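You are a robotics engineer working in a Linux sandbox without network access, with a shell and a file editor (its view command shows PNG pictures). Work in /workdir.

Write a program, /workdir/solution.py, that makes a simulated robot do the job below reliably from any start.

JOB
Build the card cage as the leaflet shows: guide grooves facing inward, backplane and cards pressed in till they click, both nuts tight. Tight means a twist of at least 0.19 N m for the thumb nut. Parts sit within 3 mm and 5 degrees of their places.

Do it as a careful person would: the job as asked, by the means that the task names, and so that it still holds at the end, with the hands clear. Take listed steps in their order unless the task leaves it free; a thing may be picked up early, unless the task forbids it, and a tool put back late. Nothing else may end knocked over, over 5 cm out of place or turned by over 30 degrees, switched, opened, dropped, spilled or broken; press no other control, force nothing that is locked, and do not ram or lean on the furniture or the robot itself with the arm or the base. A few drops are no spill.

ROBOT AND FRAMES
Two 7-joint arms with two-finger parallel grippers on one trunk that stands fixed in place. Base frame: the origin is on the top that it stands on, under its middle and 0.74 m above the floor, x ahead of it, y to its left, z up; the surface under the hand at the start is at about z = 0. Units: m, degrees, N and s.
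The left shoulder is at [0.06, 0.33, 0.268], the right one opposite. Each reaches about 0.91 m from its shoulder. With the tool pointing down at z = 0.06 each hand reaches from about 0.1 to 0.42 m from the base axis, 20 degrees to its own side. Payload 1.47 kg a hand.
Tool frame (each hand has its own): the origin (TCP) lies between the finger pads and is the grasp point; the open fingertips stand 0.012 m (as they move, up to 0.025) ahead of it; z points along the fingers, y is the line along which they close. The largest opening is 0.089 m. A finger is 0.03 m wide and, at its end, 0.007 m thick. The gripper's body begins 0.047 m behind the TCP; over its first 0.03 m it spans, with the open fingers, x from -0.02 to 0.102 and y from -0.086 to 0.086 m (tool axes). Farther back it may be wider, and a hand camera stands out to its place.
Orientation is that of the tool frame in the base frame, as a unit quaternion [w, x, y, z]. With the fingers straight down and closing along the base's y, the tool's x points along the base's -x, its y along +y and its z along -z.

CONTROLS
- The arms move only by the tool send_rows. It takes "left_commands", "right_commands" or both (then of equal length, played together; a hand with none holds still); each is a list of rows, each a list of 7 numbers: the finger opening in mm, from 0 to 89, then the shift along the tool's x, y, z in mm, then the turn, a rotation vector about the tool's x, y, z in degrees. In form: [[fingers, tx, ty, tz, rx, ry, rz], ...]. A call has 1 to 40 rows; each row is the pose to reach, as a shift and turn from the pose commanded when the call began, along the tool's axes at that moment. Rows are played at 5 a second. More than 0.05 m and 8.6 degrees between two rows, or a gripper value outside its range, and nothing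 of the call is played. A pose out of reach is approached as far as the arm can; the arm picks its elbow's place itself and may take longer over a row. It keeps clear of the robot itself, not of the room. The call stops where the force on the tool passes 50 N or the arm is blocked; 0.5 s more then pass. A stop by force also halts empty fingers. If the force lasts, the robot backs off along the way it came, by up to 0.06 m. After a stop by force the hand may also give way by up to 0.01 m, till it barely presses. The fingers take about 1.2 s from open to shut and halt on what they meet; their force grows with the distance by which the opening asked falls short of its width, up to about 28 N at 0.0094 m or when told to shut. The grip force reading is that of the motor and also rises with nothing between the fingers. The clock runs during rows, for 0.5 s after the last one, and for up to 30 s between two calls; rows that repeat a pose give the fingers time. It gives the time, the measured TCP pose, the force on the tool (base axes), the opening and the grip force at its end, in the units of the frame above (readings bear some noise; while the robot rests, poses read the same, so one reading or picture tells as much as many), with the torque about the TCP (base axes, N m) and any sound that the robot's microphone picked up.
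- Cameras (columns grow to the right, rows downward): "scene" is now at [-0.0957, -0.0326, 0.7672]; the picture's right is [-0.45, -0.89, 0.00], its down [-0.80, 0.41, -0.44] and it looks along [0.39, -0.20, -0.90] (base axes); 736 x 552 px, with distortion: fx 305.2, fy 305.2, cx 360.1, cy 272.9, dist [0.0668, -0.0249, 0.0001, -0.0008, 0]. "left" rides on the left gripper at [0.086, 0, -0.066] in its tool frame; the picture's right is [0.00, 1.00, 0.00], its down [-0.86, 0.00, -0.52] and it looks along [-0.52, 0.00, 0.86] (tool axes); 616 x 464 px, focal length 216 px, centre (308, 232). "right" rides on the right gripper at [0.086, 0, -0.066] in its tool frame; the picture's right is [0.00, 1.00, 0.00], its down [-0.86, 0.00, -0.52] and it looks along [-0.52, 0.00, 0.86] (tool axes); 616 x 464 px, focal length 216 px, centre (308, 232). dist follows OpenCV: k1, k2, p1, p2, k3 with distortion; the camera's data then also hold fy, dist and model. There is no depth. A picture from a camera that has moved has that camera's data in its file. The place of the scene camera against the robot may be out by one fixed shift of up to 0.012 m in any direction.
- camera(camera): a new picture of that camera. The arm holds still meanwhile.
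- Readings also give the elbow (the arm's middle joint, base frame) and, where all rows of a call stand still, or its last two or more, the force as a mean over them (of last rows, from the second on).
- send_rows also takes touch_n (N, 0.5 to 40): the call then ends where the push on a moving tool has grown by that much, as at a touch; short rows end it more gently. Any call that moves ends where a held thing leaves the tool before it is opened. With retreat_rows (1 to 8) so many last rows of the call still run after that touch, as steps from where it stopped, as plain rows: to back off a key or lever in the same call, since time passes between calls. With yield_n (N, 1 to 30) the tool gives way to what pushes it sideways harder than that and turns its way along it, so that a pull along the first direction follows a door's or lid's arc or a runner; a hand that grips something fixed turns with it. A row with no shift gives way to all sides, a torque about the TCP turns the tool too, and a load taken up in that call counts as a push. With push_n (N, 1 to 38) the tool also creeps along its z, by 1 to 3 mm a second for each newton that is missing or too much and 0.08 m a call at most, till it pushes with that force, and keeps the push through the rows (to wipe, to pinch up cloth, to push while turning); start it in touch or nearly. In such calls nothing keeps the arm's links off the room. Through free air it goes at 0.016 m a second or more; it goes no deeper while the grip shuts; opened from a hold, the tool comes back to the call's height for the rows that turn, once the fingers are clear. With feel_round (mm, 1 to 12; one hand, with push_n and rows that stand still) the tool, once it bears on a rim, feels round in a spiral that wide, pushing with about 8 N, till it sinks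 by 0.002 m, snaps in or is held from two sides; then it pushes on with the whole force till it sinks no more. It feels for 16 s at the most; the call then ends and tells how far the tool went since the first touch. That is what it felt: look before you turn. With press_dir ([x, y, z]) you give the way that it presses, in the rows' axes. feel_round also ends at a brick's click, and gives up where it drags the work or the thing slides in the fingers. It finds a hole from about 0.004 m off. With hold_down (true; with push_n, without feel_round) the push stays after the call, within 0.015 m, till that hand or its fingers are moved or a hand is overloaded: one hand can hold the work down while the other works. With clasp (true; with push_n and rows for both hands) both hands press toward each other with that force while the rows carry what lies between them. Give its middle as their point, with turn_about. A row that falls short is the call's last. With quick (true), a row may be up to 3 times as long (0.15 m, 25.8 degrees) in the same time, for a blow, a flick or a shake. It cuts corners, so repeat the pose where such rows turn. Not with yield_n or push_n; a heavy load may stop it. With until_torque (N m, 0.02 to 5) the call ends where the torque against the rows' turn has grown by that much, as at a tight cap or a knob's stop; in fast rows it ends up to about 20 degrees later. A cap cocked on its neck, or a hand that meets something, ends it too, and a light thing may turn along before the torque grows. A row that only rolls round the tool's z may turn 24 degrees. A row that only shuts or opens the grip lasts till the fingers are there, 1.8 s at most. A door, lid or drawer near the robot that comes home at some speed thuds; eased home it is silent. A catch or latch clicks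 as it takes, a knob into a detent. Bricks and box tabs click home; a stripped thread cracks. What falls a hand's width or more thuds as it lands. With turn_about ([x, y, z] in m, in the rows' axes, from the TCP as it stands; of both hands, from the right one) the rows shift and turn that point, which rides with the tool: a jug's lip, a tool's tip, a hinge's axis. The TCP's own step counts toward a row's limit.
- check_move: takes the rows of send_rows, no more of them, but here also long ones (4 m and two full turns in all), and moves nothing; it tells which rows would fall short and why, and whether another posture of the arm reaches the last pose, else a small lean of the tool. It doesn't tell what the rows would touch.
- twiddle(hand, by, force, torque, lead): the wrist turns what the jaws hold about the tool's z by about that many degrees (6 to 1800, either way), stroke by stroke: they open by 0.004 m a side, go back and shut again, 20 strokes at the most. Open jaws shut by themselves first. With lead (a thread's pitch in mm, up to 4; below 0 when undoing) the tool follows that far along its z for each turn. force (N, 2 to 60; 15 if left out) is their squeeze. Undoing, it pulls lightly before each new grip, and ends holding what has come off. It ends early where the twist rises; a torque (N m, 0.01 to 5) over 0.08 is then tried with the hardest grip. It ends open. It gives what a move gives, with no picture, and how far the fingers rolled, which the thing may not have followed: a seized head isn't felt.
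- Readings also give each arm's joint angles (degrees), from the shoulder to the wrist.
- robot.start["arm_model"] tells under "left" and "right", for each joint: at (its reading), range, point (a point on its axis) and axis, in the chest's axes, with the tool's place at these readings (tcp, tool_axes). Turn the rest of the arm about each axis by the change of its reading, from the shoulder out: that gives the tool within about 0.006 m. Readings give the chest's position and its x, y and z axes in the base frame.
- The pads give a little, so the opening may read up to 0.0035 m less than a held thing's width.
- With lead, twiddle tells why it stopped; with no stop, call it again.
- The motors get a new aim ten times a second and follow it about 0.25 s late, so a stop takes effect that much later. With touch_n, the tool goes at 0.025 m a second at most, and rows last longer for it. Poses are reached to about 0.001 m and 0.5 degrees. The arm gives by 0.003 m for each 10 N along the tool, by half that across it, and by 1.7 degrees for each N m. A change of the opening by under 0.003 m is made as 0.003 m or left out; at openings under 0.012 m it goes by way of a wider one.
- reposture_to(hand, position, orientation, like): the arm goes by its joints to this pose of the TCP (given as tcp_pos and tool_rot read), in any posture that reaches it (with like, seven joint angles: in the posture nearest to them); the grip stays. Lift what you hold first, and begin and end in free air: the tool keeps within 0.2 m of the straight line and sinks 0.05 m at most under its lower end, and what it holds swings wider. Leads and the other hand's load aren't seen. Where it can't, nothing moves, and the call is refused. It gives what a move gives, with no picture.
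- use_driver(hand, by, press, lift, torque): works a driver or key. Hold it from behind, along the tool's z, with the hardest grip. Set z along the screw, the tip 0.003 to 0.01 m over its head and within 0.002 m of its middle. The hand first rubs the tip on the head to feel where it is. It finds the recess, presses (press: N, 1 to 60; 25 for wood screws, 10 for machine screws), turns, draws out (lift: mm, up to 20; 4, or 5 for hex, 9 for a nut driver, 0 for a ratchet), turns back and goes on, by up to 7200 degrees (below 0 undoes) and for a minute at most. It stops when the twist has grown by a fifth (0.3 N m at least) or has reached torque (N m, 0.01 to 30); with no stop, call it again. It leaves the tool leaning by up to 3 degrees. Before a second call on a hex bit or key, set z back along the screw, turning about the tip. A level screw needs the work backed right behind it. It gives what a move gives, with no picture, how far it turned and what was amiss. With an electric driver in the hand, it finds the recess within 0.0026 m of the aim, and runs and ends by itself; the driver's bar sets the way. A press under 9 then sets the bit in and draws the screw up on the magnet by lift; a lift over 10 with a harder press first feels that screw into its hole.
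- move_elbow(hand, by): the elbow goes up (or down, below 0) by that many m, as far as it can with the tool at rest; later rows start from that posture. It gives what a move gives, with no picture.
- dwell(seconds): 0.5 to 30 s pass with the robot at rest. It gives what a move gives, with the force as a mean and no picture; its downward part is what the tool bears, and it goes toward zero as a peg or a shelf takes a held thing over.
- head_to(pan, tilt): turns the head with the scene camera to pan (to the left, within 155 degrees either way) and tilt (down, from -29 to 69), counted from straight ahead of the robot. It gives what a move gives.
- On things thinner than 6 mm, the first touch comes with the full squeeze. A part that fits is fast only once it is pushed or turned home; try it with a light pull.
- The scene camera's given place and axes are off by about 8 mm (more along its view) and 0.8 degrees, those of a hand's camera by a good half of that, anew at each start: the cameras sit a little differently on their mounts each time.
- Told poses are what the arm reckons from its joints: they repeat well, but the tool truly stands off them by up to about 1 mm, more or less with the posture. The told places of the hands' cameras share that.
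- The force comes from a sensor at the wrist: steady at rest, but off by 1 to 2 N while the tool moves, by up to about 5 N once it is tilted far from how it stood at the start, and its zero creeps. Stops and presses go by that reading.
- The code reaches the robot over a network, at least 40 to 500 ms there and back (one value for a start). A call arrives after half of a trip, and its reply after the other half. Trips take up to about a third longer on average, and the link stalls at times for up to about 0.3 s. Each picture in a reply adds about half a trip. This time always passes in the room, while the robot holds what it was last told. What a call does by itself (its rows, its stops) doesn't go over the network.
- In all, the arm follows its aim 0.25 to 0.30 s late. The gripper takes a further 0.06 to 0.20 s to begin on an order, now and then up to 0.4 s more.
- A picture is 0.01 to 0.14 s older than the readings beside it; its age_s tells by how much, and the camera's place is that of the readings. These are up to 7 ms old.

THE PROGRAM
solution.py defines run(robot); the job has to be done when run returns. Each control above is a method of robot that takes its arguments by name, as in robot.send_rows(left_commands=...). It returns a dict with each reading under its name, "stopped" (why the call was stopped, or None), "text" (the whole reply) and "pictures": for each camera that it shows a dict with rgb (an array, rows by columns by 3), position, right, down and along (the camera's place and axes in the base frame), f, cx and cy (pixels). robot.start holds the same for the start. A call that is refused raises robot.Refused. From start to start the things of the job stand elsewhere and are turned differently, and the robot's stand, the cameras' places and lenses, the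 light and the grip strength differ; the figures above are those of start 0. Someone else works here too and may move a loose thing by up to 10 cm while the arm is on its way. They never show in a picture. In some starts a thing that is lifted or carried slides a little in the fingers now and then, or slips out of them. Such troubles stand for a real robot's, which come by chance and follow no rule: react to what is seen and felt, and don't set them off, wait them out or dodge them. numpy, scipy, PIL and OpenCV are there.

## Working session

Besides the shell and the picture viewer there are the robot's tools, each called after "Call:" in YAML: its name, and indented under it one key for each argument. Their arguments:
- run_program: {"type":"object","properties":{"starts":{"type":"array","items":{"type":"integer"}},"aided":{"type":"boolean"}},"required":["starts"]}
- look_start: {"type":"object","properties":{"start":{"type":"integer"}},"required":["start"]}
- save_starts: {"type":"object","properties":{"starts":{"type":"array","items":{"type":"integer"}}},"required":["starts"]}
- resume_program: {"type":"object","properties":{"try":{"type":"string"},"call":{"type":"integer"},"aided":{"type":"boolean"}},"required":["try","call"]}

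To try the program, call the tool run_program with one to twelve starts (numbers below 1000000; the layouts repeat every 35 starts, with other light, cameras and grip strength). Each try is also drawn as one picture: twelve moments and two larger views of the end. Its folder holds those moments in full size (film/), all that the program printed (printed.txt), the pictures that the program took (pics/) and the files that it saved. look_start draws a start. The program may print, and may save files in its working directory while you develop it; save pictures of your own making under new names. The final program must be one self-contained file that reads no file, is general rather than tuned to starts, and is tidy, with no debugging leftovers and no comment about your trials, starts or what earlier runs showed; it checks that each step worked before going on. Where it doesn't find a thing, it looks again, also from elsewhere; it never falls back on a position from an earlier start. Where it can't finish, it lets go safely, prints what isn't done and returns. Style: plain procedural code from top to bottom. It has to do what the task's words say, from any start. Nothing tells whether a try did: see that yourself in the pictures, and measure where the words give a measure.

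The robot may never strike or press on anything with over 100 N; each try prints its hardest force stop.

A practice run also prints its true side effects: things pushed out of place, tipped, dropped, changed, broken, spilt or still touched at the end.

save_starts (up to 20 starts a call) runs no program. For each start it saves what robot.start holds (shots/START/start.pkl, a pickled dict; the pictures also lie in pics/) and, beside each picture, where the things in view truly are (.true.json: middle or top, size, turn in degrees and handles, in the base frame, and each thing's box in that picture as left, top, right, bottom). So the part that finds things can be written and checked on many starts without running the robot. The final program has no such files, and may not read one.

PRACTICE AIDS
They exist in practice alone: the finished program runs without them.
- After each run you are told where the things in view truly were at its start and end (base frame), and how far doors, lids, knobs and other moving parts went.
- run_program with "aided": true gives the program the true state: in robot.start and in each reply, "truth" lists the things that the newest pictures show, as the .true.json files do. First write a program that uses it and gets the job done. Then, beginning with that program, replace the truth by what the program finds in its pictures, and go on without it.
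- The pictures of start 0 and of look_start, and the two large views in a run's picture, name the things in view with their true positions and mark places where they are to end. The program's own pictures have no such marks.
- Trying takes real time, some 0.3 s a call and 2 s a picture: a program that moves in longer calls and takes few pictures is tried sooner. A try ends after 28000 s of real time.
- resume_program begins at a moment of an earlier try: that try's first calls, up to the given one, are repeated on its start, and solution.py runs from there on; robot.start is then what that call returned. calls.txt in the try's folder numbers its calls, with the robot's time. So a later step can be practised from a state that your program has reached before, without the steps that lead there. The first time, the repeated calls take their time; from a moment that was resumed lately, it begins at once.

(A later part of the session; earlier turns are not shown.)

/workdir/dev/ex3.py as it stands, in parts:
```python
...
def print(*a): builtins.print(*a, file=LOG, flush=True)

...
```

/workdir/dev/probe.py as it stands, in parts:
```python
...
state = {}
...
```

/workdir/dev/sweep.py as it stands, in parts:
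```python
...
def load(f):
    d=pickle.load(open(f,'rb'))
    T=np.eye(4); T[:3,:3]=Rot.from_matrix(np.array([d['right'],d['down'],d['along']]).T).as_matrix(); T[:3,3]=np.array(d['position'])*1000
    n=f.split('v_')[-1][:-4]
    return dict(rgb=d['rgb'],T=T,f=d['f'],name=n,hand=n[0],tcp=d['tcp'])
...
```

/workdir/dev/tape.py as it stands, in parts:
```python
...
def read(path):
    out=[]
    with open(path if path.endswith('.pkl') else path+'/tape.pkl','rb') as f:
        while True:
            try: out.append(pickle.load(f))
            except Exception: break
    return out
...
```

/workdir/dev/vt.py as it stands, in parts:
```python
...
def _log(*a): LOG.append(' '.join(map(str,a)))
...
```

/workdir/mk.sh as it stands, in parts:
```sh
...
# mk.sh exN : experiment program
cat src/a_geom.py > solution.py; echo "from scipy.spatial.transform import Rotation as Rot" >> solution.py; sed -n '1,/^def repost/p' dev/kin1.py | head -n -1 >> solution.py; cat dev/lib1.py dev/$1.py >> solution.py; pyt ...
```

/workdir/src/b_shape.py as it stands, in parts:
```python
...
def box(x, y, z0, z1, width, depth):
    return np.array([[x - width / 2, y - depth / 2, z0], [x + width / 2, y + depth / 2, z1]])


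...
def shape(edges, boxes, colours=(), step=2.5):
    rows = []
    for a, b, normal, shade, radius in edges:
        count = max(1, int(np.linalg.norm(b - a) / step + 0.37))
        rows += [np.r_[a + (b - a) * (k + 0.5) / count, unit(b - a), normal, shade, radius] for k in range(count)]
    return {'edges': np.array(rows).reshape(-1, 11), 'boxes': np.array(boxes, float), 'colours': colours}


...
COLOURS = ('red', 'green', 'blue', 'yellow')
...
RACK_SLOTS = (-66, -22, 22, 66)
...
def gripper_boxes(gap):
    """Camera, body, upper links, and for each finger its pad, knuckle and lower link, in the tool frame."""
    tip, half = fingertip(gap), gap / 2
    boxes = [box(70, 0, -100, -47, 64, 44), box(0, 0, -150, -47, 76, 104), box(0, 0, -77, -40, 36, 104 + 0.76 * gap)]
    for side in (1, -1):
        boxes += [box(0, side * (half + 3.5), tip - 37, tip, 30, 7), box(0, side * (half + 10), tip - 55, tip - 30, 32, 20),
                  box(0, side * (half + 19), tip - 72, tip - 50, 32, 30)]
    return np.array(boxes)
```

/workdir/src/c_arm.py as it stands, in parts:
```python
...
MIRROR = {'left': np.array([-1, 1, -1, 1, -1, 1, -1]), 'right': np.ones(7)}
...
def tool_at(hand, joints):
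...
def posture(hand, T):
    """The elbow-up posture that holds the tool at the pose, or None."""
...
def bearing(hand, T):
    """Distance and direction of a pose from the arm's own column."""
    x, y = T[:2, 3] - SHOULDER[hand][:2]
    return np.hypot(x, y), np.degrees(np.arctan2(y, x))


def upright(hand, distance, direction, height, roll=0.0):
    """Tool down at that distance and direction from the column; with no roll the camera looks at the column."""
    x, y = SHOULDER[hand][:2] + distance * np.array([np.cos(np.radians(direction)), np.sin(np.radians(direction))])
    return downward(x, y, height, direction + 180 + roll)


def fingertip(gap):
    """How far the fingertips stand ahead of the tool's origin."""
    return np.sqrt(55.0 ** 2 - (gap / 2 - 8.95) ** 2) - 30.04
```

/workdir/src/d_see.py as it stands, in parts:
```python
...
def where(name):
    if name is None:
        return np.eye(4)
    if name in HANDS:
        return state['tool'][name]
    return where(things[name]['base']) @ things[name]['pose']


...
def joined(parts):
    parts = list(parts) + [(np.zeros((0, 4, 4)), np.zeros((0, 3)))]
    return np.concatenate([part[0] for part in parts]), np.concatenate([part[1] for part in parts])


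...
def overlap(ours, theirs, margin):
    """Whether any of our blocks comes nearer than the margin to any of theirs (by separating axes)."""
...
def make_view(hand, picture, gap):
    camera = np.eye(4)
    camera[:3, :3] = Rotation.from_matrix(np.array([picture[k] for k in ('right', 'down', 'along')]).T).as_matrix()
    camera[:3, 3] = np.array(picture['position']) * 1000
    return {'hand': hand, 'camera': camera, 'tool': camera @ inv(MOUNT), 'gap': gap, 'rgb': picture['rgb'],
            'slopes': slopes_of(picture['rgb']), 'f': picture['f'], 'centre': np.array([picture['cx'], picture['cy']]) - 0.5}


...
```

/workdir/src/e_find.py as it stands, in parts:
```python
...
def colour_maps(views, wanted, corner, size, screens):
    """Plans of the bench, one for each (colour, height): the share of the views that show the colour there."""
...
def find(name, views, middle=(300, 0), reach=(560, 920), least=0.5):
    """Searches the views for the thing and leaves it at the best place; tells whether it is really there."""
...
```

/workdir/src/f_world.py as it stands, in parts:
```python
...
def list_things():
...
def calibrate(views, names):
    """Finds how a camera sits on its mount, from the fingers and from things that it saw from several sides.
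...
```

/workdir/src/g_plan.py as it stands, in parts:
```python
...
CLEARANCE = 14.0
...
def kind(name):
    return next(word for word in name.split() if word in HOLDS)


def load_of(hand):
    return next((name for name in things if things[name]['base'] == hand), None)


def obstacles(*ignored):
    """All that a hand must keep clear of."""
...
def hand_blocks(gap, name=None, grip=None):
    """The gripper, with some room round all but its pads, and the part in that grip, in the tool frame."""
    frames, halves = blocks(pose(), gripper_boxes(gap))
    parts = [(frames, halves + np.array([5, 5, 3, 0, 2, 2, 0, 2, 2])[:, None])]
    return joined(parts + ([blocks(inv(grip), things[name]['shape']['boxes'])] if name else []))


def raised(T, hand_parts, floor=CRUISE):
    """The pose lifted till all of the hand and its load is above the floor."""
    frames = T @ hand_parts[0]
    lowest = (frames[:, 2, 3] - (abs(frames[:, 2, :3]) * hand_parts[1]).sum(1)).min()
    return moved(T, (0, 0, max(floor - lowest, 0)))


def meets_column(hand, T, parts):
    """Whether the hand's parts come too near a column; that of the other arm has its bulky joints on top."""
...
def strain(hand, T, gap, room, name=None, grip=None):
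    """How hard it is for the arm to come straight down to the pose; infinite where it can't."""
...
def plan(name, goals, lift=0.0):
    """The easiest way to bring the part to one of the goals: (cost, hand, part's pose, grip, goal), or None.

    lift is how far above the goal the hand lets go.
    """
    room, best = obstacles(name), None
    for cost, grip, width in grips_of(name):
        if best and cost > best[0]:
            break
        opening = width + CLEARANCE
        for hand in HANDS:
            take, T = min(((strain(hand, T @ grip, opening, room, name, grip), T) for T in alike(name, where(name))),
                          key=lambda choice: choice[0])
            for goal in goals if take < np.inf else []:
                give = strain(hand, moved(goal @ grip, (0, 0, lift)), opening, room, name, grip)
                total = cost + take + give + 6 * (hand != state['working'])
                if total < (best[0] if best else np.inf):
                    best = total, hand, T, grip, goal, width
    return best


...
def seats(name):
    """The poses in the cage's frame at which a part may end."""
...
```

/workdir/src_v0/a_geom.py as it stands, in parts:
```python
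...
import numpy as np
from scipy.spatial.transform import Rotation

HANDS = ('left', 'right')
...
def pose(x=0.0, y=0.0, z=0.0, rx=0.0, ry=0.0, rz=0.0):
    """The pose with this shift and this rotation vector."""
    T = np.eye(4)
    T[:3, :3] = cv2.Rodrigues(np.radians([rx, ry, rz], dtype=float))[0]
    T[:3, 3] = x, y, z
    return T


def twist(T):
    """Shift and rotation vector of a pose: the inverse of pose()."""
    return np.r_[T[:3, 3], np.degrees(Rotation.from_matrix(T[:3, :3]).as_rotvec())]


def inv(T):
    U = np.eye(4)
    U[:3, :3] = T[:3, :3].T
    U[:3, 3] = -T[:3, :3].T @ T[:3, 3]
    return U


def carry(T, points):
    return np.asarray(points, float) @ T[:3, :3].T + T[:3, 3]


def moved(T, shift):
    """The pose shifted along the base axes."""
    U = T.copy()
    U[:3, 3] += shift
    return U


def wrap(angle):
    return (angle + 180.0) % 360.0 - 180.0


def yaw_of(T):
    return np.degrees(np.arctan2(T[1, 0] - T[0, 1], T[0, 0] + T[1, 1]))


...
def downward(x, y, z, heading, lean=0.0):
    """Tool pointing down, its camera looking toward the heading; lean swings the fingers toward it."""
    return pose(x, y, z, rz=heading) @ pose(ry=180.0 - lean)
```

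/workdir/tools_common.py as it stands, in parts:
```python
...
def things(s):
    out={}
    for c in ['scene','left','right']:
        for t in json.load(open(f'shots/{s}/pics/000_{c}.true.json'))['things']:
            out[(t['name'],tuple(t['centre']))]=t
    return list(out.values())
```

```bash
cd /workdir && cat > src/h_move.py <<'EOF'


# ---------------------------------------------------------------- moving the arms
# Poses count as the cameras tell them; an arm's own readings and commands differ from these by its bias.
# Whatever goes amiss raises a RuntimeError, upon which the step is tried anew.

SIDE = {'left': 1, 'right': -1}
HIGH = 330.0


def reading(hand):
    T = np.eye(4)
    T[:3, :3] = Rotation.from_quat(np.roll(state['reply'][hand + '_tool_rot'], -1)).as_matrix()
    T[:3, 3] = np.array(state['reply'][hand + '_tcp_pos']) * 1000
    return T


def sensed(hand, what):
    return np.array(state['reply'][f'{hand}_{what}'], float)


def gap_of(hand):
    return 1000 * float(sensed(hand, 'finger_gap'))


def aim_of(hand):
    return moved(state['aim'][hand], state['bias'][hand])


def note_reply(reply):
    state['reply'] = reply
    state['clicks'] += 'snap' in reply['text']
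    for hand in HANDS:
        state['tool'][hand] = moved(reading(hand), state['bias'][hand])


def use(control, **arguments):
    """Uses a control that moves the robot; returns why it was stopped, or ''."""
    try:
        note_reply(getattr(state['robot'], control)(**arguments))
    except state['robot'].Refused as refusal:
        raise RuntimeError(f'{control} was refused: {refusal}')
    return state['reply']['stopped'] or ''


def look(hand):
    view = make_view(hand, state['robot'].camera(camera=hand)['pictures'][hand], gap_of(hand))
    state['offsets'][hand].append(view['tool'][:3, 3] - reading(hand)[:3, 3])
    state['bias'][hand] = np.mean(state['offsets'][hand][-10:], 0)
    state['tool'][hand] = view['tool']
    return view


def move(hand, *way, gap=None, rests=0, turn=8.0, touch=None):
    """Takes the tool along straight lines through these poses; tells whether a touch (N) stopped it."""
    state['gap'][hand] = state['gap'][hand] if gap is None else gap
    start = state['aim'][hand]
    path = [start]
    for T in way:
        corner, change = path[-1], twist(inv(path[-1]) @ moved(T, -state['bias'][hand]))
        count = int(max(np.linalg.norm(change[:3]) / 45, np.linalg.norm(change[3:]) / turn)) + 1
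        path += [corner @ pose(*change * (k + 1) / count) for k in range(count)]
    rows = [[float(state['gap'][hand]), *twist(inv(start) @ T).tolist()] for T in path[len(way) > 0:] + path[-1:] * rests]
    stop = use('send_rows', **{hand + '_commands': rows}, **({'touch_n': touch} if touch else {}))
    short = 'out of reach' in state['reply']['text']
    state['aim'][hand] = reading(hand) if stop or short else path[-1]
    if short or (stop and not (touch and 'changed' in stop)):
        raise RuntimeError(stop or f'the {hand} arm does not reach')
    return bool(stop)


def swing(hand, T):
    """Takes the tool to the pose by the arm's joints."""
    joints, goal = posture(hand, T), moved(T, -state['bias'][hand])
    if joints is None:
        raise RuntimeError(f'the {hand} arm does not reach')
    stop = use('reposture_to', hand=hand, position=(goal[:3, 3] / 1000).tolist(), like=joints.tolist(),
               orientation=np.roll(Rotation.from_matrix(goal[:3, :3]).as_quat(), 1).tolist())
    state['aim'][hand] = reading(hand) if stop else goal
    if stop:
        raise RuntimeError(stop)


def loaded_hand(hand):
    name = load_of(hand)
    return hand_blocks(gap_of(hand), name, name and inv(things[name]['pose']))


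def rise(hand, gap=None):
    """Lifts the hand straight up, gently at first, to where it can travel."""
    start = aim_of(hand)
    height = raised(start, loaded_hand(hand))[2, 3] - start[2, 3]
    if height > 1 or gap is not None:
        move(hand, *[moved(start, (0, 0, z)) for z in (4, 12, 26) if z < height], moved(start, (0, 0, height)), gap=gap)


def is_passable(hand, way):
    parts, room, joints = loaded_hand(hand), obstacles(load_of(hand)), sensed(hand, 'joint angles')
    for T in way:
        start, joints = joints, posture(hand, T)
        if joints is None:
            return False
        for share in np.linspace(0, 1, 3 + int(abs(joints - start).max() / 4))[1:-1]:
            U = tool_at(hand, start + share * (joints - start))
            if overlap((U @ parts[0], parts[1]), room, 5) or meets_column(hand, U, parts):
                return False
    return True


def travel(hand, T):
    """Brings the hand through free air to the pose: directly, or else over higher ground."""
    start = aim_of(hand)
    if np.linalg.norm(twist(inv(start) @ T)) < 15:
        move(hand, T, rests=1)
        return
    above = [upright(hand, np.clip(bearing(hand, U)[0], 260, 420), bearing(hand, U)[1], HIGH + 40) for U in (start, T)]
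    ways = [[T]] + [[moved(U, (0, 0, z)) for U in (start, T)] + [T] for z in (40, 90)]
    ways += [[above[0], T], [above[1], T], above + [T]]
    for U in next((way for way in ways if is_passable(hand, way)), ways[-1]):
        swing(hand, U)


def park(hand):
    """Draws the arm in and puts it away on its own side."""
    travel(hand, upright(hand, 210, bearing(hand, aim_of(hand))[1], HIGH))
    swing(hand, upright(hand, 210, 105 * SIDE[hand], HIGH))
    swing(hand, upright(hand, 380, 105 * SIDE[hand], HIGH))
    state['parked'].add(hand)


def go(hand, T):
    """Brings the hand to the pose, with the other arm out of its way."""
    for other in HANDS:
        if other != hand and other not in state['parked']:
            park(other)
    if hand in state['parked']:
        swing(hand, upright(hand, 210, 105 * SIDE[hand], HIGH))
        swing(hand, upright(hand, 210, bearing(hand, T)[1], HIGH))
        state['parked'].remove(hand)
    travel(hand, T)
EOF
cat > src/i_know.py <<'EOF'


# ---------------------------------------------------------------- keeping track of things

def is_known(name):
    return where(name)[2, 3] > NOWHERE[2, 3] / 2


def is_near(A, B, shift, turn):
    change = twist(inv(A) @ B)
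    return np.linalg.norm(change[:3]) < shift and np.linalg.norm(change[3:]) < turn


def name_cards(views):
    """Tells the cards in the rack apart by the colours of their handles."""
    corner = where('rack')[:2, 3] - 25 * CELL
    maps = colour_maps(views, [(colour, 99) for colour in COLOURS], corner, (51, 51), joined([]))
    handles = carry(where('rack'), [(x, y, 0) for x in RACK_SLOTS for y in (-10, 0, 10)])
    i, j = np.rint((handles[:, :2] - corner) / CELL).astype(int).T
    for name, slot in zip(CARDS, linear_sum_assignment(-maps[:, j, i].reshape(4, 4, 3).sum(2))[1]):
        things[name]['pose'] = pose(RACK_SLOTS[slot], 0, 4)


def look_round(hand, distance, direction, rolls):
    views = []
    for roll in rolls:
        go(hand, upright(hand, distance, direction, HIGH, roll))
        views.append(look(hand))
    return views


def seek(names, views=()):
    """Looks down from above the places that are known till the things are found."""
    views = list(views)
    places = [where(other) for other in [*names, 'rack', 'holder', 'cage'] if is_known(other)]
    for name in names:
        put(name, NOWHERE)
    for T in places + [upright(hand, 300, direction, 0) for hand in HANDS for direction in (0, -70 * SIDE[hand])]:
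        hand = min(HANDS, key=lambda side: bearing(side, T)[0] + 100 * (side in state['parked']))
        distance, direction = bearing(hand, T)
        views += look_round(hand, np.clip(distance, 250, 520), direction, (-120, 0, 120))
        if all([is_known(name) or find(name, views[-9:]) for name in names]):
            return views
    raise RuntimeError('not found: ' + ', '.join(name for name in names if not is_known(name)))


def survey():
    """Looks round with each hand, learns how its camera sits, and finds all the things."""
    views = {}
    for hand in HANDS[::-1]:
        views[hand] = look_round(hand, 300, -37 * SIDE[hand], range(-150, 151, 60))
        calibrate(views[hand], [])
    both = views['left'] + views['right']
    found = [name for name in ('rack', 'holder', 'cage', 'backplane') if find(name, both, least=0.3)]
    for hand in HANDS:
        calibrate(views[hand], found)
    for name in found:
        put(name, NOWHERE)
    missing = [name for name in ('rack', 'holder', 'cage', 'backplane', 'leaflet', 'bar', *NUTS) if not find(name, both)]
    _log('survey: missing', missing, 'mounts', [twist(state['mount'][hand]) for hand in HANDS])
    missing = [name for name in missing if name != 'leaflet']
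    name_cards(seek(missing, both) if missing else both)


def refit(name, view, shift):
    """Corrects the place of a thing that stands on the bench, known to about that shift; returns the match."""
    T = where(name)
    put(name, pose(*T[:2, 3], 0, rz=yaw_of(T)))
    match = fit([(name, view)], {name: (shift, shift, 0.8, 0, 0, 0.4 * shift)}, search=shift > 2)
    _log('   refit', name, round(match, 2), twist(inv(T) @ where(name)), _error(name))
    if match < 0.5:
        put(name, T)
    return match


def refit_rider(name, view, spreads):
    """Corrects the pose of a part against the thing in which it stands; returns the match."""
    T = where(name)
    match = fit([(name, view)], {name: spreads}, search=max(spreads) > 2)
    _log('   rider', name, round(match, 2), twist(inv(T) @ where(name)), _error(name))
    return match


def refit_load(hand, view):
    """Corrects how the part sits in the hand: it can slide and tip between the pads."""
    name = load_of(hand)
    things['pads'] = {'shape': shape([], np.zeros((0, 2, 3))), 'pose': pose(z=15), 'base': hand}
    put(name, where(name), 'pads')
    match = fit([('pads', view)], {'pads': (0.7, 0.3, 0.7, 0.2, 0.7, 0.2)}, search=False)
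    _log('   load', name, round(match, 2), twist(pose(z=-15) @ things['pads']['pose']), _error(name))
    put(name, where(name), hand)
    del things['pads']
    return match


def is_in_place(name, view):
    """Looks whether a loose thing still lies where it was; if it does not, finds where it has gone."""
    T = where(name)
    if (name == 'bar' or refit(name, view, 4) < 0.55) and not find(name, [view], T[:2, 3], (130, 130)):
        if refit(name, view, 4) < 0.5:
            rise(view['hand'])
            seek([name])
            return False
    step = things[name]['symmetry']
    put(name, where(name) @ pose(rz=step * round(wrap(yaw_of(T) - yaw_of(where(name))) / step)))
    return is_near(T, where(name), 10, 6)
EOF
cat > src/j_work.py <<'EOF'


# ---------------------------------------------------------------- the steps of the job
# For each kind of part: its height; how far above its seat it meets the cage; how far above the seat it is
# let down to; and how far above that it may come to rest and yet be in.

FITS = {'backplane': (15, 13, -1, 5), 'guide': (88, 18, -2, 4.5), 'card': (97, 67, -1, 5),
        'bar': (12, 25, 13.5, 4), 'nut': (14, 13, 3, 7)}
NUDGES = ((0, 0), (0, 0), (0, 1), (0, -1), (1, 0), (-1, 0), (1.3, 1.3), (-1.3, -1.3), (1.3, -1.3), (-1.3, 1.3))


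def check_grip(hand, width):
    if not width - 3.5 < gap_of(hand) < width + 2.5:
        raise RuntimeError(f'the {hand} hand has no proper hold')


def take(hand, name, grip, width):
    """Comes down on the part from above, grips it and lifts it."""
    base, top = things[name]['base'], FITS[kind(name)][0]
    hover = top + 12 - carry(grip, [(x, 0, fingertip(width)) for x in (-15, 15)])[:, 2].min()
    move(hand, moved(aim_of(hand), (0, 0, 0)), moved(where(name) @ grip, (0, 0, hover)), gap=width + CLEARANCE, rests=2)
    view = look(hand)
    if refit(base or name, view, 3) < 0.5 or (base and refit_rider(name, view, (0.5, 0.5, 0.3, 0.3, 0.3, 0.5)) < 0.4):
        raise RuntimeError(f'the {name} is not where it was')
    T = where(name) @ grip
    if move(hand, moved(T, (0, 0, hover - 4)), T, rests=1, touch=5):
        raise RuntimeError(f'the fingers met something at the {name}')
    x, _, z, _, tip, _ = twist(inv(where(hand)) @ T)
    move(hand, gap=0)
    check_grip(hand, width)
    things[name].update(base=hand, pose=pose(x, 0, z, 0, tip, 0) @ inv(grip))
    rise(hand)
    check_grip(hand, width)


def tool_for(hand, T):
    """The pose of the tool that brings its load to this pose."""
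    return T @ inv(things[load_of(hand)]['pose'])


def way_in(name, height):
    """The poses, counted from its seat, through which a part goes in; a card goes one corner first."""
    if kind(name) != 'card':
        return [pose(z=height + 5)]
    corner = pose(0, 50, 9)
    steps = ((-1.6, 4, 4), (-1.6, -4, 4), (0.9, -4, 4), (0.9, -5, 2), (0.9, -6, 0), (0, -10, 0))
    return [pose(0, y, height + z) @ corner @ pose(rx=-tilt) @ inv(corner) for y, z, tilt in steps]


def let_in(hand, name, seat):
    """Lines the part up over its seat and lets it down, trying a little to the sides where it catches."""
    _, entry, depth, slack = FITS[kind(name)]
    for nudge in NUDGES:
        move(hand, tool_for(hand, where('cage') @ seat @ pose(z=entry + 11)), rests=2)
        view = look(hand)
        if refit('cage', view, 1.5) < 0.5:
            raise RuntimeError('the cage is not where it was')
        refit_load(hand, view)
        state['tare'] = sensed(hand, 'wrist_force')
        goal = where('cage') @ seat @ pose(*nudge)
        move(hand, *[tool_for(hand, goal @ T) for T in way_in(name, entry) + [pose(z=depth)]], touch=3.5)
        for _ in range(2):
            height = (inv(goal) @ where(name))[2, 3]
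            if depth + slack < height < entry - 3.5:
                move(hand, tool_for(hand, goal @ pose(z=depth)), touch=7)
        _log('   let in', name, nudge, twist(inv(goal) @ where(name)))
        if (inv(goal) @ where(name))[2, 3] < depth + slack:
            return
        move(hand, moved(aim_of(hand), (0, 0, 4)))
    raise RuntimeError(f'the {name} does not go in')


def press(hand, name):
    """Pushes the part down ever harder, giving way sideways, till it clicks."""
    start = aim_of(hand)
    for push in (10, 18, 24, 29, 34, 38, 42):
        if state['clicks'] == 0:
            x, y, z = sensed(hand, 'wrist_force') - state['tare']
            move(hand, moved(aim_of(hand), (0.15 * x, 0.15 * y, (z - push) / 2.7)), rests=2)
    move(hand, moved(start, where(hand)[:3, 3] - start[:3, 3]))
    if state['clicks'] == 0:
        raise RuntimeError(f'the {name} does not click')


def install(name):
    """Fetches the part and puts it into its seat in the cage."""
    places = seats(name)
    for _ in range(4):
        way = plan(name, [where('cage') @ T for T in places], max(FITS[kind(name)][2], 0))
        if way is None:
            raise RuntimeError(f'no hand can bring the {name} to its seat')
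        cost, hand, T, grip, goal, width = way
        _log('PLAN', name, hand, round(cost), twist(grip), bearing(hand, T), bearing(hand, goal))
        put(name, T, things[name]['base'])
        go(hand, raised(T @ grip, hand_blocks(width + CLEARANCE)))
        if things[name]['base'] or is_in_place(name, look(hand)):
            break
    seat = inv(where('cage')) @ goal
    take(hand, name, grip, width)
    for _ in range(4):
        go(hand, raised(tool_for(hand, where('cage') @ seat), loaded_hand(hand)))
        check_grip(hand, width)
        if is_in_place('cage', look(hand)):
            break
    move(hand, raised(tool_for(hand, where('cage') @ seat), loaded_hand(hand)))
    state['clicks'] = 0
    let_in(hand, name, seat)
    if kind(name) in ('backplane', 'card'):
        press(hand, name)
    move(hand, gap=width + CLEARANCE)
    things[name].update(base='cage', pose=seat @ pose(z=6.5 * (name in NUTS)))
    move(hand, moved(aim_of(hand), (0, 0, 6)), moved(aim_of(hand), (0, 0, 34)), rests=1)
    view = look(hand)
    refit('cage', view, 1.5)
    seated = things[name]['pose']
    match = refit_rider(name, view, (1, 1, 1, 0.7, 0.7, 0.7))
    things[name]['pose'] = seated
    rise(hand)


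def plan_twist(name):
    """The hand and pose from which the nut can be turned through a whole stroke."""
    room, (x, y, z) = obstacles(name), where(name)[:3, 3]
    choices = []
    for hand in HANDS:
        for roll in range(-160, 11, 10):
            T = downward(x, y, z + 3 + fingertip(25), bearing(hand, where(name))[1] + 180 - roll)
            cost = max(strain(hand, T @ pose(rz=turn), 39, room) for turn in range(0, 151, 30))
            choices.append((cost + 10 * (hand in state['parked']), hand, T))
    return min(choices, key=lambda choice: choice[0])


def tighten(name):
    """Turns the nut down till the twist rises."""
    cost, hand, T = plan_twist(name)
    _log('TWIST', name, hand, cost, bearing(hand, T))
    if cost == np.inf:
        raise RuntimeError(f'no hand can turn the {name}')
    grip = inv(where(name)) @ T
    go(hand, raised(T, hand_blocks(39)))
    move(hand, moved(T, (0, 0, 30)), gap=39, rests=2)
    if refit('cage', look(hand), 3) < 0.5:
        raise RuntimeError('the cage is not where it was')
    T = where(name) @ grip
    if move(hand, moved(T, (0, 0, 24)), T, touch=5):
        raise RuntimeError(f'the fingers met something at the {name}')
    for _ in range(4):
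        start = sensed(hand, 'joint angles')[6]
        stop = use('twiddle', hand=hand, by=1800, lead=1.0, torque=0.28)
        state['aim'][hand] = reading(hand)
        things[name]['pose'][2, 3] += (where(hand) @ inv(grip))[2, 3] - where(name)[2, 3]
        _log('   nut height', things[name]['pose'][2, 3])
        if stop:
            break
        back = (start - sensed(hand, 'joint angles')[6]) * MIRROR[hand][6]
        move(hand, aim_of(hand) @ pose(rz=back / 2), aim_of(hand) @ pose(rz=back), gap=39, turn=20)
        move(hand, where(name) @ grip)
    move(hand, gap=39)
    rise(hand)
    refit('cage', look(hand), 3)
    if 'torque' not in stop:
        raise RuntimeError(f'the {name} does not get tight')


def begin(robot):
    list_things()
    state.update(robot=robot, clicks=0, parked=set(), tool={}, offsets={hand: [] for hand in HANDS},
                 mount={hand: np.eye(4) for hand in HANDS}, bias={hand: np.zeros(3) for hand in HANDS})
    note_reply(robot.start)
    state.update(aim={hand: reading(hand) for hand in HANDS}, gap={hand: 89 for hand in HANDS})
    for hand in HANDS:
        move(hand, moved(aim_of(hand), (0, 0, max(HIGH - aim_of(hand)[2, 3], 0))))
    survey()


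def run(robot):
    begin(robot)
    for name in ['backplane', *GUIDES, *CARDS, 'bar', *NUTS]:
        _snap(name)
        install(name)
        if name in NUTS:
            tighten(name)
EOF
python3 - <<'EOF'
s=open('src/a_geom.py').read()
s=s.replace("from scipy.spatial.transform","from scipy.optimize import linear_sum_assignment\nfrom scipy.spatial.transform")
open('src/a_geom.py','w').write(s.rstrip()+'\n')
s=open('src/g_plan.py').read()
s=s.replace("6 * (hand != state['working'])","6 * (hand in state['parked'])")
open('src/g_plan.py','w').write(s)
s=open('src/b_shape.py').read()
s=s.replace("""box(0, 0, -77, -40, 36, 104 + 0.76 * gap)]""","""box(0, 0, -77, -40, 36, 104 + 0.76 * gap)]""")
open('src/b_shape.py','w').write(s)
EOF
python3 -c "
import json
print(json.dumps(json.load(open('shots/9/pics/000_left.true.json')))[:1800])"; grep -h "truth" -c runs/009*/log.txt; sed -n 1,40p runs/009*/printed.txt | cut -c1-300
```

```text
{"time_s": 0.0, "things": [{"name": "cage chassis", "centre": [0.374, 0.145, 0.064], "size": [0.23, 0.136, 0.128], "yaw": -101.0, "tilt": 0, "foot_top_z": [0.0, 0.128], "box": [121, 98, 314, 228]}, {"name": "card guide", "centre": [0.349, 0.455, 0.048], "size": [0.014, 0.012, 0.088], "yaw": 90.0, "tilt": 0, "foot_top_z": [0.004, 0.092], "box": [424, 141, 463, 160]}, {"name": "card guide", "centre": [0.349, 0.415, 0.048], "size": [0.014, 0.012, 0.088], "yaw": 90.0, "tilt": 0, "foot_top_z": [0.004, 0.092], "box": [398, 141, 432, 160]}, {"name": "card guide", "centre": [0.349, 0.375, 0.048], "size": [0.014, 0.012, 0.088], "yaw": 90.0, "tilt": 0, "foot_top_z": [0.004, 0.092], "box": [373, 141, 401, 160]}, {"name": "card guide", "centre": [0.349, 0.335, 0.048], "size": [0.014, 0.012, 0.088], "yaw": 90.0, "tilt": 0, "foot_top_z": [0.004, 0.092], "box":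 [348, 141, 370, 160]}, {"name": "card guide", "centre": [0.401, 0.455, 0.048], "size": [0.014, 0.012, 0.088], "yaw": -90.0, "tilt": 0, "foot_top_z": [0.004, 0.092], "box": [415, 174, 450, 198]}, {"name": "card guide", "centre": [0.401, 0.415, 0.048], "size": [0.014, 0.012, 0.088], "yaw": -90.0, "tilt": 0, "foot_top_z": [0.004, 0.092], "box": [392, 174, 421, 198]}, {"name": "card guide", "centre": [0.401, 0.375, 0.048], "size": [0.014, 0.012, 0.088], "yaw": -90.0, "tilt": 0, "foot_top_z": [0.004, 0.092], "box": [368, 174, 393, 198]}, {"name": "card guide", "centre": [0.401, 0.335, 0.048], "size": [0.014, 0.012, 0.088], "yaw": -90.0, "tilt": 0, "foot_top_z": [0.004, 0.092], "box": [345, 174, 365, 198]}, {"name": "hold-down bar", "centre": [0.111, -0.035, 0.006], "size": [0.228, 0.016, 0.012], "yaw": -88.0, "tilt": 0, "foot_top_z": [0.0, 0.012]}, {"name": "backplane", "centre": [0.279, 0.57, 0.008], "size": [0.184, 0.078, 0.015], 
9
```

```bash
cd /workdir && cat > dev/tap.py <<'EOF'


# ================================================================ development tap (not part of the final program)
import pickle as _pickle, re as _re, traceback as _tb, time as _time
np.set_printoptions(precision=2, suppress=True, linewidth=200)
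_LOG = open('log.txt', 'w'); _D = {'truth': None}
def _log(*a):
    _LOG.write(' '.join(str(tuple(round(float(v), 1) for v in x)) if isinstance(x, tuple) and all(np.isscalar(v) and not isinstance(v, str) for v in x) else str(x) for x in a) + '\n'); _LOG.flush()
def _strip(r):
    d = {k: v for k, v in r.items() if k != 'pictures'}
    d['pictures'] = {c: {**{k: v for k, v in p.items() if k != 'rgb'}, 'png': cv2.imencode('.png', p['rgb'])[1]} for c, p in (r.get('pictures') or {}).items() if c != 'scene'}
    return d
def _error(name):
    tr = _D['truth']
    if not tr: return ''
    tr = tr['things'] if isinstance(tr, dict) else tr
    k = 'cage' if name == 'cage' else None if name in ('rack', 'holder') else kind(name)
    if k is None: return ''
    label, z = {'cage': ('cage chassis', 64), 'guide': ('card guide', 44), 'backplane': ('backplane', 7.5), 'card': (name, 48.5), 'bar': ('hold-down bar', 6), 'nut': ('thumb nut', 7)}[k]
    T = where(name); c = carry(T, (0, 0, z)); ts = [t for t in tr if t['name'] == label]
    if not ts: return '(unseen)'
    t = min(ts, key=lambda t: np.linalg.norm(np.array(t['centre']) * 1000 - c))
    return f"TRUE-EST {((np.array(t['centre']) * 1000 - c) @ T[:3, :3]).round(1)} yaw {wrap(t['yaw'] + 90 * (k == 'bar') - yaw_of(T)):.1f} tilt {t.get('tilt')}"
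def _snap(label):
    _log(f'==== {label} at call {state["robot"].n}')
    _pickle.dump(({k: v for k, v in state.items() if k not in ('robot', 'reply')}, {n: {k: v for k, v in t.items() if k != 'shape'} for n, t in things.items()}), open(f'snap_{state["robot"].n}.pkl', 'wb'))
class _Tap:
    def __init__(self, robot):
        self._r = robot; self.start = robot.start; self.Refused = robot.Refused; self.n = _RESUME[1] if _RESUME else 0
        self.f = open('tape.pkl', 'wb'); _pickle.dump(('start', {}, _strip(robot.start)), self.f)
    def __getattr__(self, name):
        def f(**a):
            try:
                r = getattr(self._r, name)(**a)
            except self.Refused as e:
                _pickle.dump((name, a, str(e)), self.f); self.f.flush(); _log(f'  [{self.n}] {name} REFUSED', e); raise
            self.n += 1
            if r.get('truth') is not None and name == 'camera': _D['truth'] = r['truth']
            d = _strip(r)
            if name == 'camera': d['world'] = {n: (t['base'], t['pose'].copy()) for n, t in things.items()}, dict(state.get('mount', {}))
            _pickle.dump((name, a, d), self.f); self.f.flush()
            h = a.get('hand') or a.get('camera') or ('left' if 'left_commands' in a else 'right')
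            if h + '_tcp_pos' in r and name != 'check_move':
                x = ' | '.join(l for l in r['text'].split('\n') if not _re.match(r'(time_s|left_|right_|chest|head pan|left joints|right joints|stops so)', l))
                o = {k: v for k, v in a.items() if k in ('touch_n', 'by', 'torque', 'until_torque', 'push_n')}
                _log(f"  [{self.n}] {r['time_s']:.0f}s {name[:4]} {h[0]} {o or ''} p={np.array(r[h + '_tcp_pos']) * 1000} F={r[h + '_wrist_force']} M={r[h + '_moment']} g={r[h + '_finger_gap'] * 1000:.1f} {('STOP ' + r['stopped'][:90]) if r['stopped'] else ''} {x[:170] if not r['stopped'] else x.replace(r['stopped'], '')[:170]}")
            else:
                _log(f'  [{self.n}] {name} {h}', r['text'][:200] if name == 'check_move' else '')
            return r
        return f
_run = run
def _resumed(robot):
    st, th = _pickle.load(open(f'/workdir/runs/{_RESUME[0]}/snap_{_RESUME[1]}.pkl', 'rb'))
    list_things(); state.update(st, robot=robot)
    for n, t in th.items(): things.setdefault(n, {}).update(t)
    reply = robot.start if 'left_tcp_pos' in robot.start else robot.dwell(seconds=0.5)
    note_reply(reply)
def run(robot):
    t = _time.process_time()
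    if _RESUME: globals()['begin'] = _resumed
    try:
        _run(_Tap(robot))
    except Exception:
        _log(_tb.format_exc()); print(_tb.format_exc()[-300:])
    _log('cpu', _time.process_time() - t)
EOF
cat > build.py <<'EOF'
"""build.py final | dev [run_folder call]"""
import sys,glob,re,py_compile
text=''.join(open(f).read() for f in sorted(glob.glob('/workdir/src/[a-z]_*.py')))
if sys.argv[1]=='final':
    text=''.join(l for l in text.splitlines(True) if not re.match(r'\s*_(log|snap)\(',l))
else:
    text+=f"\n_RESUME = {(sys.argv[2], int(sys.argv[3])) if len(sys.argv)>2 else None}\n"+open('/workdir/dev/tap.py').read()
open('/workdir/solution.py','w').write(text); py_compile.compile('/workdir/solution.py',doraise=True)
EOF
python3 - <<'EOF'
s=open('/workdir/src/j_work.py').read()
s=s.replace("""        _snap(name)
        install(name)
""","""        if things[name]['base'] == 'cage':
            continue
        _snap(name)
        install(name)
""")
s=s.replace("move(hand, moved(aim_of(hand), (0, 0, 0)), moved(where(name) @ grip, (0, 0, hover)), gap=width + CLEARANCE, rests=2)",
"""above = raised(where(name) @ grip, hand_blocks(width + CLEARANCE))
    move(hand, above, gap=width + CLEARANCE)
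    move(hand, moved(where(name) @ grip, (0, 0, hover)), rests=1)""")
open('/workdir/src/j_work.py','w').write(s)
EOF
python3 build.py dev && python3 -m pyflakes solution.py 2>/dev/null
```

```text
(no output)
```

Call:
run_program:
  starts: [9,1,3,6]
  aided: true

```text
start 9: the program ran to its end; ended at 523 s after 306 calls; force stops 0; side effects: none; picture: runs/012_start9/film.png
truly, at the start (base frame, m): cage chassis middle [0.374, 0.145, 0.064], turned -101.0 degrees; card guide middle [0.349, 0.455, 0.048], turned 90.0 degrees; card guide middle [0.349, 0.415, 0.048], turned 90.0 degrees; card guide middle [0.349, 0.375, 0.048], turned 90.0 degrees; card guide middle [0.349, 0.335, 0.048], turned 90.0 degrees; card guide middle [0.401, 0.455, 0.048], turned -90.0 degrees; card guide middle [0.401, 0.415, 0.048], turned -90.0 degrees; card guide middle [0.401, 0.375, 0.048], turned -90.0 degrees; card guide middle [0.401, 0.335, 0.048], turned -90.0 degrees; hold-down bar middle [0.111, -0.035, 0.006], turned -88.0 degrees; backplane middle [0.279, 0.57, 0.008], turned -154.0 degrees; red card middle [0.345, -0.122, 0.053], turned -90.0 degrees; green card middle [0.345, -0.034, 0.053], turned -90.0 degrees; blue card middle [0.345, -0.166, 0.053], turned -90.0 degrees; yellow card middle [0.345, -0.078, 0.053], turned -90.0 degrees; thumb nut middle [0.307, -0.319, 0.007], turned 68.0 degrees
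truly, at the end (base frame, m): cage chassis middle [0.374, 0.145, 0.064], turned -101.0 degrees; card guide middle [0.414, 0.076, 0.053], turned -101.0 degrees; card guide middle [0.421, 0.115, 0.053], turned -101.0 degrees; card guide middle [0.429, 0.155, 0.053], turned -100.0 degrees; card guide middle [0.436, 0.194, 0.053], turned -100.0 degrees; card guide middle [0.312, 0.095, 0.053], turned 79.0 degrees; card guide middle [0.319, 0.135, 0.053], turned 79.0 degrees; card guide middle [0.326, 0.174, 0.053], turned 79.0 degrees; card guide middle [0.334, 0.213, 0.053], turned 79.0 degrees; hold-down bar middle [0.403, 0.139, 0.109], turned -101.0 degrees; backplane middle [0.374, 0.145, 0.022], turned -100.0 degrees; red card middle [0.385, 0.204, 0.07], turned -100.0 degrees; green card middle [0.378, 0.164, 0.07], turned -100.0 degrees; blue card middle [0.37, 0.125, 0.07], turned -101.0 degrees; yellow card middle [0.363, 0.086, 0.07], turned -101.0 degrees; thumb nut middle [0.307, -0.319, 0.007], turned 68.0 degrees
list(), like=joints.tolist(),
               orientation=np.roll(Rotation.from_matrix(goal[:3, :3]).as_quat(), 1).tolist())
  File "solution.py", line 843, in use
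    raise RuntimeError(f'{control} was refused: {refusal}')
RuntimeError: reposture_to was refused: it found no way there; nothing moved

start 1: the program ran to its end; ended at 914 s after 446 calls; force stops 0; side effects: none; picture: runs/012_start1/film.png
truly, at the start (base frame, m): cage chassis middle [0.308, 0.248, 0.064], turned -6.0 degrees; card guide middle [0.349, 0.555, 0.048], turned 90.0 degrees; card guide middle [0.349, 0.515, 0.048], turned 90.0 degrees; card guide middle [0.349, 0.475, 0.048], turned 90.0 degrees; card guide middle [0.349, 0.435, 0.048], turned 90.0 degrees; card guide middle [0.401, 0.555, 0.048], turned -90.0 degrees; card guide middle [0.401, 0.515, 0.048], turned -90.0 degrees; card guide middle [0.401, 0.475, 0.048], turned -90.0 degrees; card guide middle [0.401, 0.435, 0.048], turned -90.0 degrees; hold-down bar middle [0.289, -0.246, 0.006], turned 179.0 degrees; backplane middle [0.17, 0.558, 0.008], turned -130.0 degrees; red card middle [0.345, -0.022, 0.053], turned -90.0 degrees; green card middle [0.345, 0.066, 0.053], turned -90.0 degrees; blue card middle [0.345, -0.066, 0.053], turned -90.0 degrees; yellow card middle [0.345, 0.022, 0.053], turned -90.0 degrees; thumb nut middle [0.111, 0.012, 0.007], turned 95.0 degrees
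truly, at the end (base frame, m): cage chassis middle [0.308, 0.248, 0.064], turned -6.0 degrees; card guide middle [0.294, 0.301, 0.053], turned -6.0 degrees; card guide middle [0.254, 0.305, 0.053], turned -6.0 degrees; card guide middle [0.363, 0.19, 0.053], turned 174.0 degrees; card guide middle [0.323, 0.194, 0.053], turned 174.0 degrees; card guide middle [0.283, 0.198, 0.053], turned 174.0 degrees; card guide middle [0.243, 0.202, 0.053], turned 174.0 degrees; hold-down bar middle [0.311, 0.278, 0.109], turned 174.0 degrees; backplane middle [0.308, 0.248, 0.022], turned -6.0 degrees; red card middle [0.249, 0.254, 0.07], turned -6.0 degrees; green card middle [0.288, 0.25, 0.07], turned -6.0 degrees; blue card middle [0.328, 0.246, 0.07], turned -6.0 degrees; yellow card middle [0.368, 0.242, 0.07], turned -6.0 degrees; thumb nut middle [0.415, 0.267, 0.122], turned 50.0 degrees; thumb nut middle [0.208, 0.288, 0.122], turned 30.0 degrees; leaflet middle [0.589, 0.347, 0.133], turned -81.0 degrees

start 3: the program ran to its end; ended at 82 s after 40 calls; force stops 0; side effects: wj backplane is still touched; picture: runs/012_start3/film.png
truly, at the start (base frame, m): cage chassis middle [0.26, -0.1, 0.064], turned -90.0 degrees; card guide middle [0.299, 0.205, 0.048], turned 90.0 degrees; card guide middle [0.299, 0.165, 0.048], turned 90.0 degrees; card guide middle [0.299, 0.125, 0.048], turned 90.0 degrees; card guide middle [0.299, 0.085, 0.048], turned 90.0 degrees; card guide middle [0.351, 0.205, 0.048], turned -90.0 degrees; card guide middle [0.351, 0.165, 0.048], turned -90.0 degrees; card guide middle [0.351, 0.125, 0.048], turned -90.0 degrees; card guide middle [0.351, 0.085, 0.048], turned -90.0 degrees; hold-down bar middle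 [0.13, -0.132, 0.006], turned -86.0 degrees; backplane middle [0.132, 0.14, 0.008], turned -123.0 degrees; red card middle [0.295, -0.372, 0.053], turned -90.0 degrees; green card middle [0.295, -0.284, 0.053], turned -90.0 degrees; blue card middle [0.295, -0.416, 0.053], turned -90.0 degrees; yellow card middle [0.295, -0.328, 0.053], turned -90.0 degrees; thumb nut middle [0.416, -0.34, 0.007], turned -116.0 degrees
truly, at the end (base frame, m): cage chassis middle [0.26, -0.1, 0.064], turned -90.0 degrees; card guide middle [0.299, 0.205, 0.048], turned 90.0 degrees; card guide middle [0.299, 0.165, 0.048], turned 90.0 degrees; card guide middle [0.299, 0.125, 0.048], turned 90.0 degrees; card guide middle [0.299, 0.085, 0.048], turned 90.0 degrees; card guide middle [0.351, 0.205, 0.048], turned -90.0 degrees; card guide middle [0.351, 0.165, 0.048], turned -90.0 degrees; card guide middle [0.351, 0.125, 0.048], turned -90.0 degrees; card guide middle [0.351, 0.085, 0.048], turned -90.0 degrees; hold-down bar middle [0.13, -0.132, 0.006], turned -86.0 degrees; backplane middle [0.132, 0.14, 0.008], turned -123.0 degrees; red card middle [0.295, -0.372, 0.053], turned -90.0 degrees; green card middle [0.295, -0.284, 0.053], turned -90.0 degrees; blue card middle [0.295, -0.416, 0.053], turned -90.0 degrees; yellow card middle [0.295, -0.328, 0.053], turned -90.0 degrees; thumb nut middle [0.416, -0.34, 0.007], turned -116.0 degrees
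ame)
    ~~~~~~~^^^^^^
  File "solution.py", line 1148, in install
    take(hand, name, grip, width)
    ~~~~^^^^^^^^^^^^^^^^^^^^^^^^^
  File "solution.py", line 1076, in take
    raise RuntimeError(f'the fingers met something at the {name}')
RuntimeError: the fingers met something at the backplane

start 6: the program ran to its end; ended at 334 s after 248 calls; force stops 0; side effects: wj guide6 is still touched; picture: runs/012_start6/film.png
truly, at the start (base frame, m): cage chassis middle [0.413, -0.29, 0.064], turned 37.0 degrees; card guide middle [0.208, 0.003, 0.048], turned 135.0 degrees; card guide middle [0.236, -0.025, 0.048], turned 135.0 degrees; card guide middle [0.264, -0.054, 0.048], turned 135.0 degrees; card guide middle [0.293, -0.082, 0.048], turned 135.0 degrees; card guide middle [0.245, 0.04, 0.048], turned -45.0 degrees; card guide middle [0.273, 0.011, 0.048], turned -45.0 degrees; card guide middle [0.301, -0.017, 0.048], turned -45.0 degrees; card guide middle [0.33, -0.045, 0.048], turned -45.0 degrees; hold-down bar middle [0.467, -0.624, 0.006], turned -172.0 degrees; backplane middle [0.187, -0.213, 0.008], turned -1.0 degrees; red card middle [0.613, -0.408, 0.053], turned -45.0 degrees; green card middle [0.551, -0.346, 0.053], turned -45.0 degrees; blue card middle [0.644, -0.439, 0.053], turned -45.0 degrees; yellow card middle [0.582, -0.377, 0.053], turned -45.0 degrees; thumb nut middle [0.622, -0.65, 0.007], turned 81.0 degrees
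truly, at the end (base frame, m): cage chassis middle [0.413, -0.29, 0.064], turned 37.0 degrees; card guide middle [0.431, -0.212, 0.053], turned 37.0 degrees; card guide middle [0.398, -0.236, 0.053], turned 37.0 degrees; card guide middle [0.366, -0.26, 0.053], turned 37.0 degrees; card guide middle [0.334, -0.284, 0.053], turned 36.0 degrees; card guide middle [0.492, -0.296, 0.053], turned -144.0 degrees; card guide middle [0.461, -0.319, 0.076], turned -144.0 degrees; card guide middle [0.301, -0.017, 0.048], turned -45.0 degrees; card guide middle [0.33, -0.045, 0.048], turned -45.0 degrees; hold-down bar middle [0.467, -0.624, 0.006], turned -172.0 degrees; backplane middle [0.413, -0.29, 0.022], turned 36.0 degrees; green card middle [0.551, -0.346, 0.053], turned -45.0 degrees; yellow card middle [0.582, -0.377, 0.053], turned -45.0 degrees; thumb nut middle [0.622, -0.65, 0.007], turned 81.0 degrees; leaflet middle [0.578, 0.024, 0.133], turned -53.0 degrees
n.py", line 1231, in run
    install(name)
    ~~~~~~~^^^^^^
  File "solution.py", line 1156, in install
    let_in(hand, name, seat)
    ~~~~~~^^^^^^^^^^^^^^^^^^
  File "solution.py", line 1119, in let_in
    raise RuntimeError(f'the {name} does not go in')
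RuntimeError: the guide 6 does not go in
```

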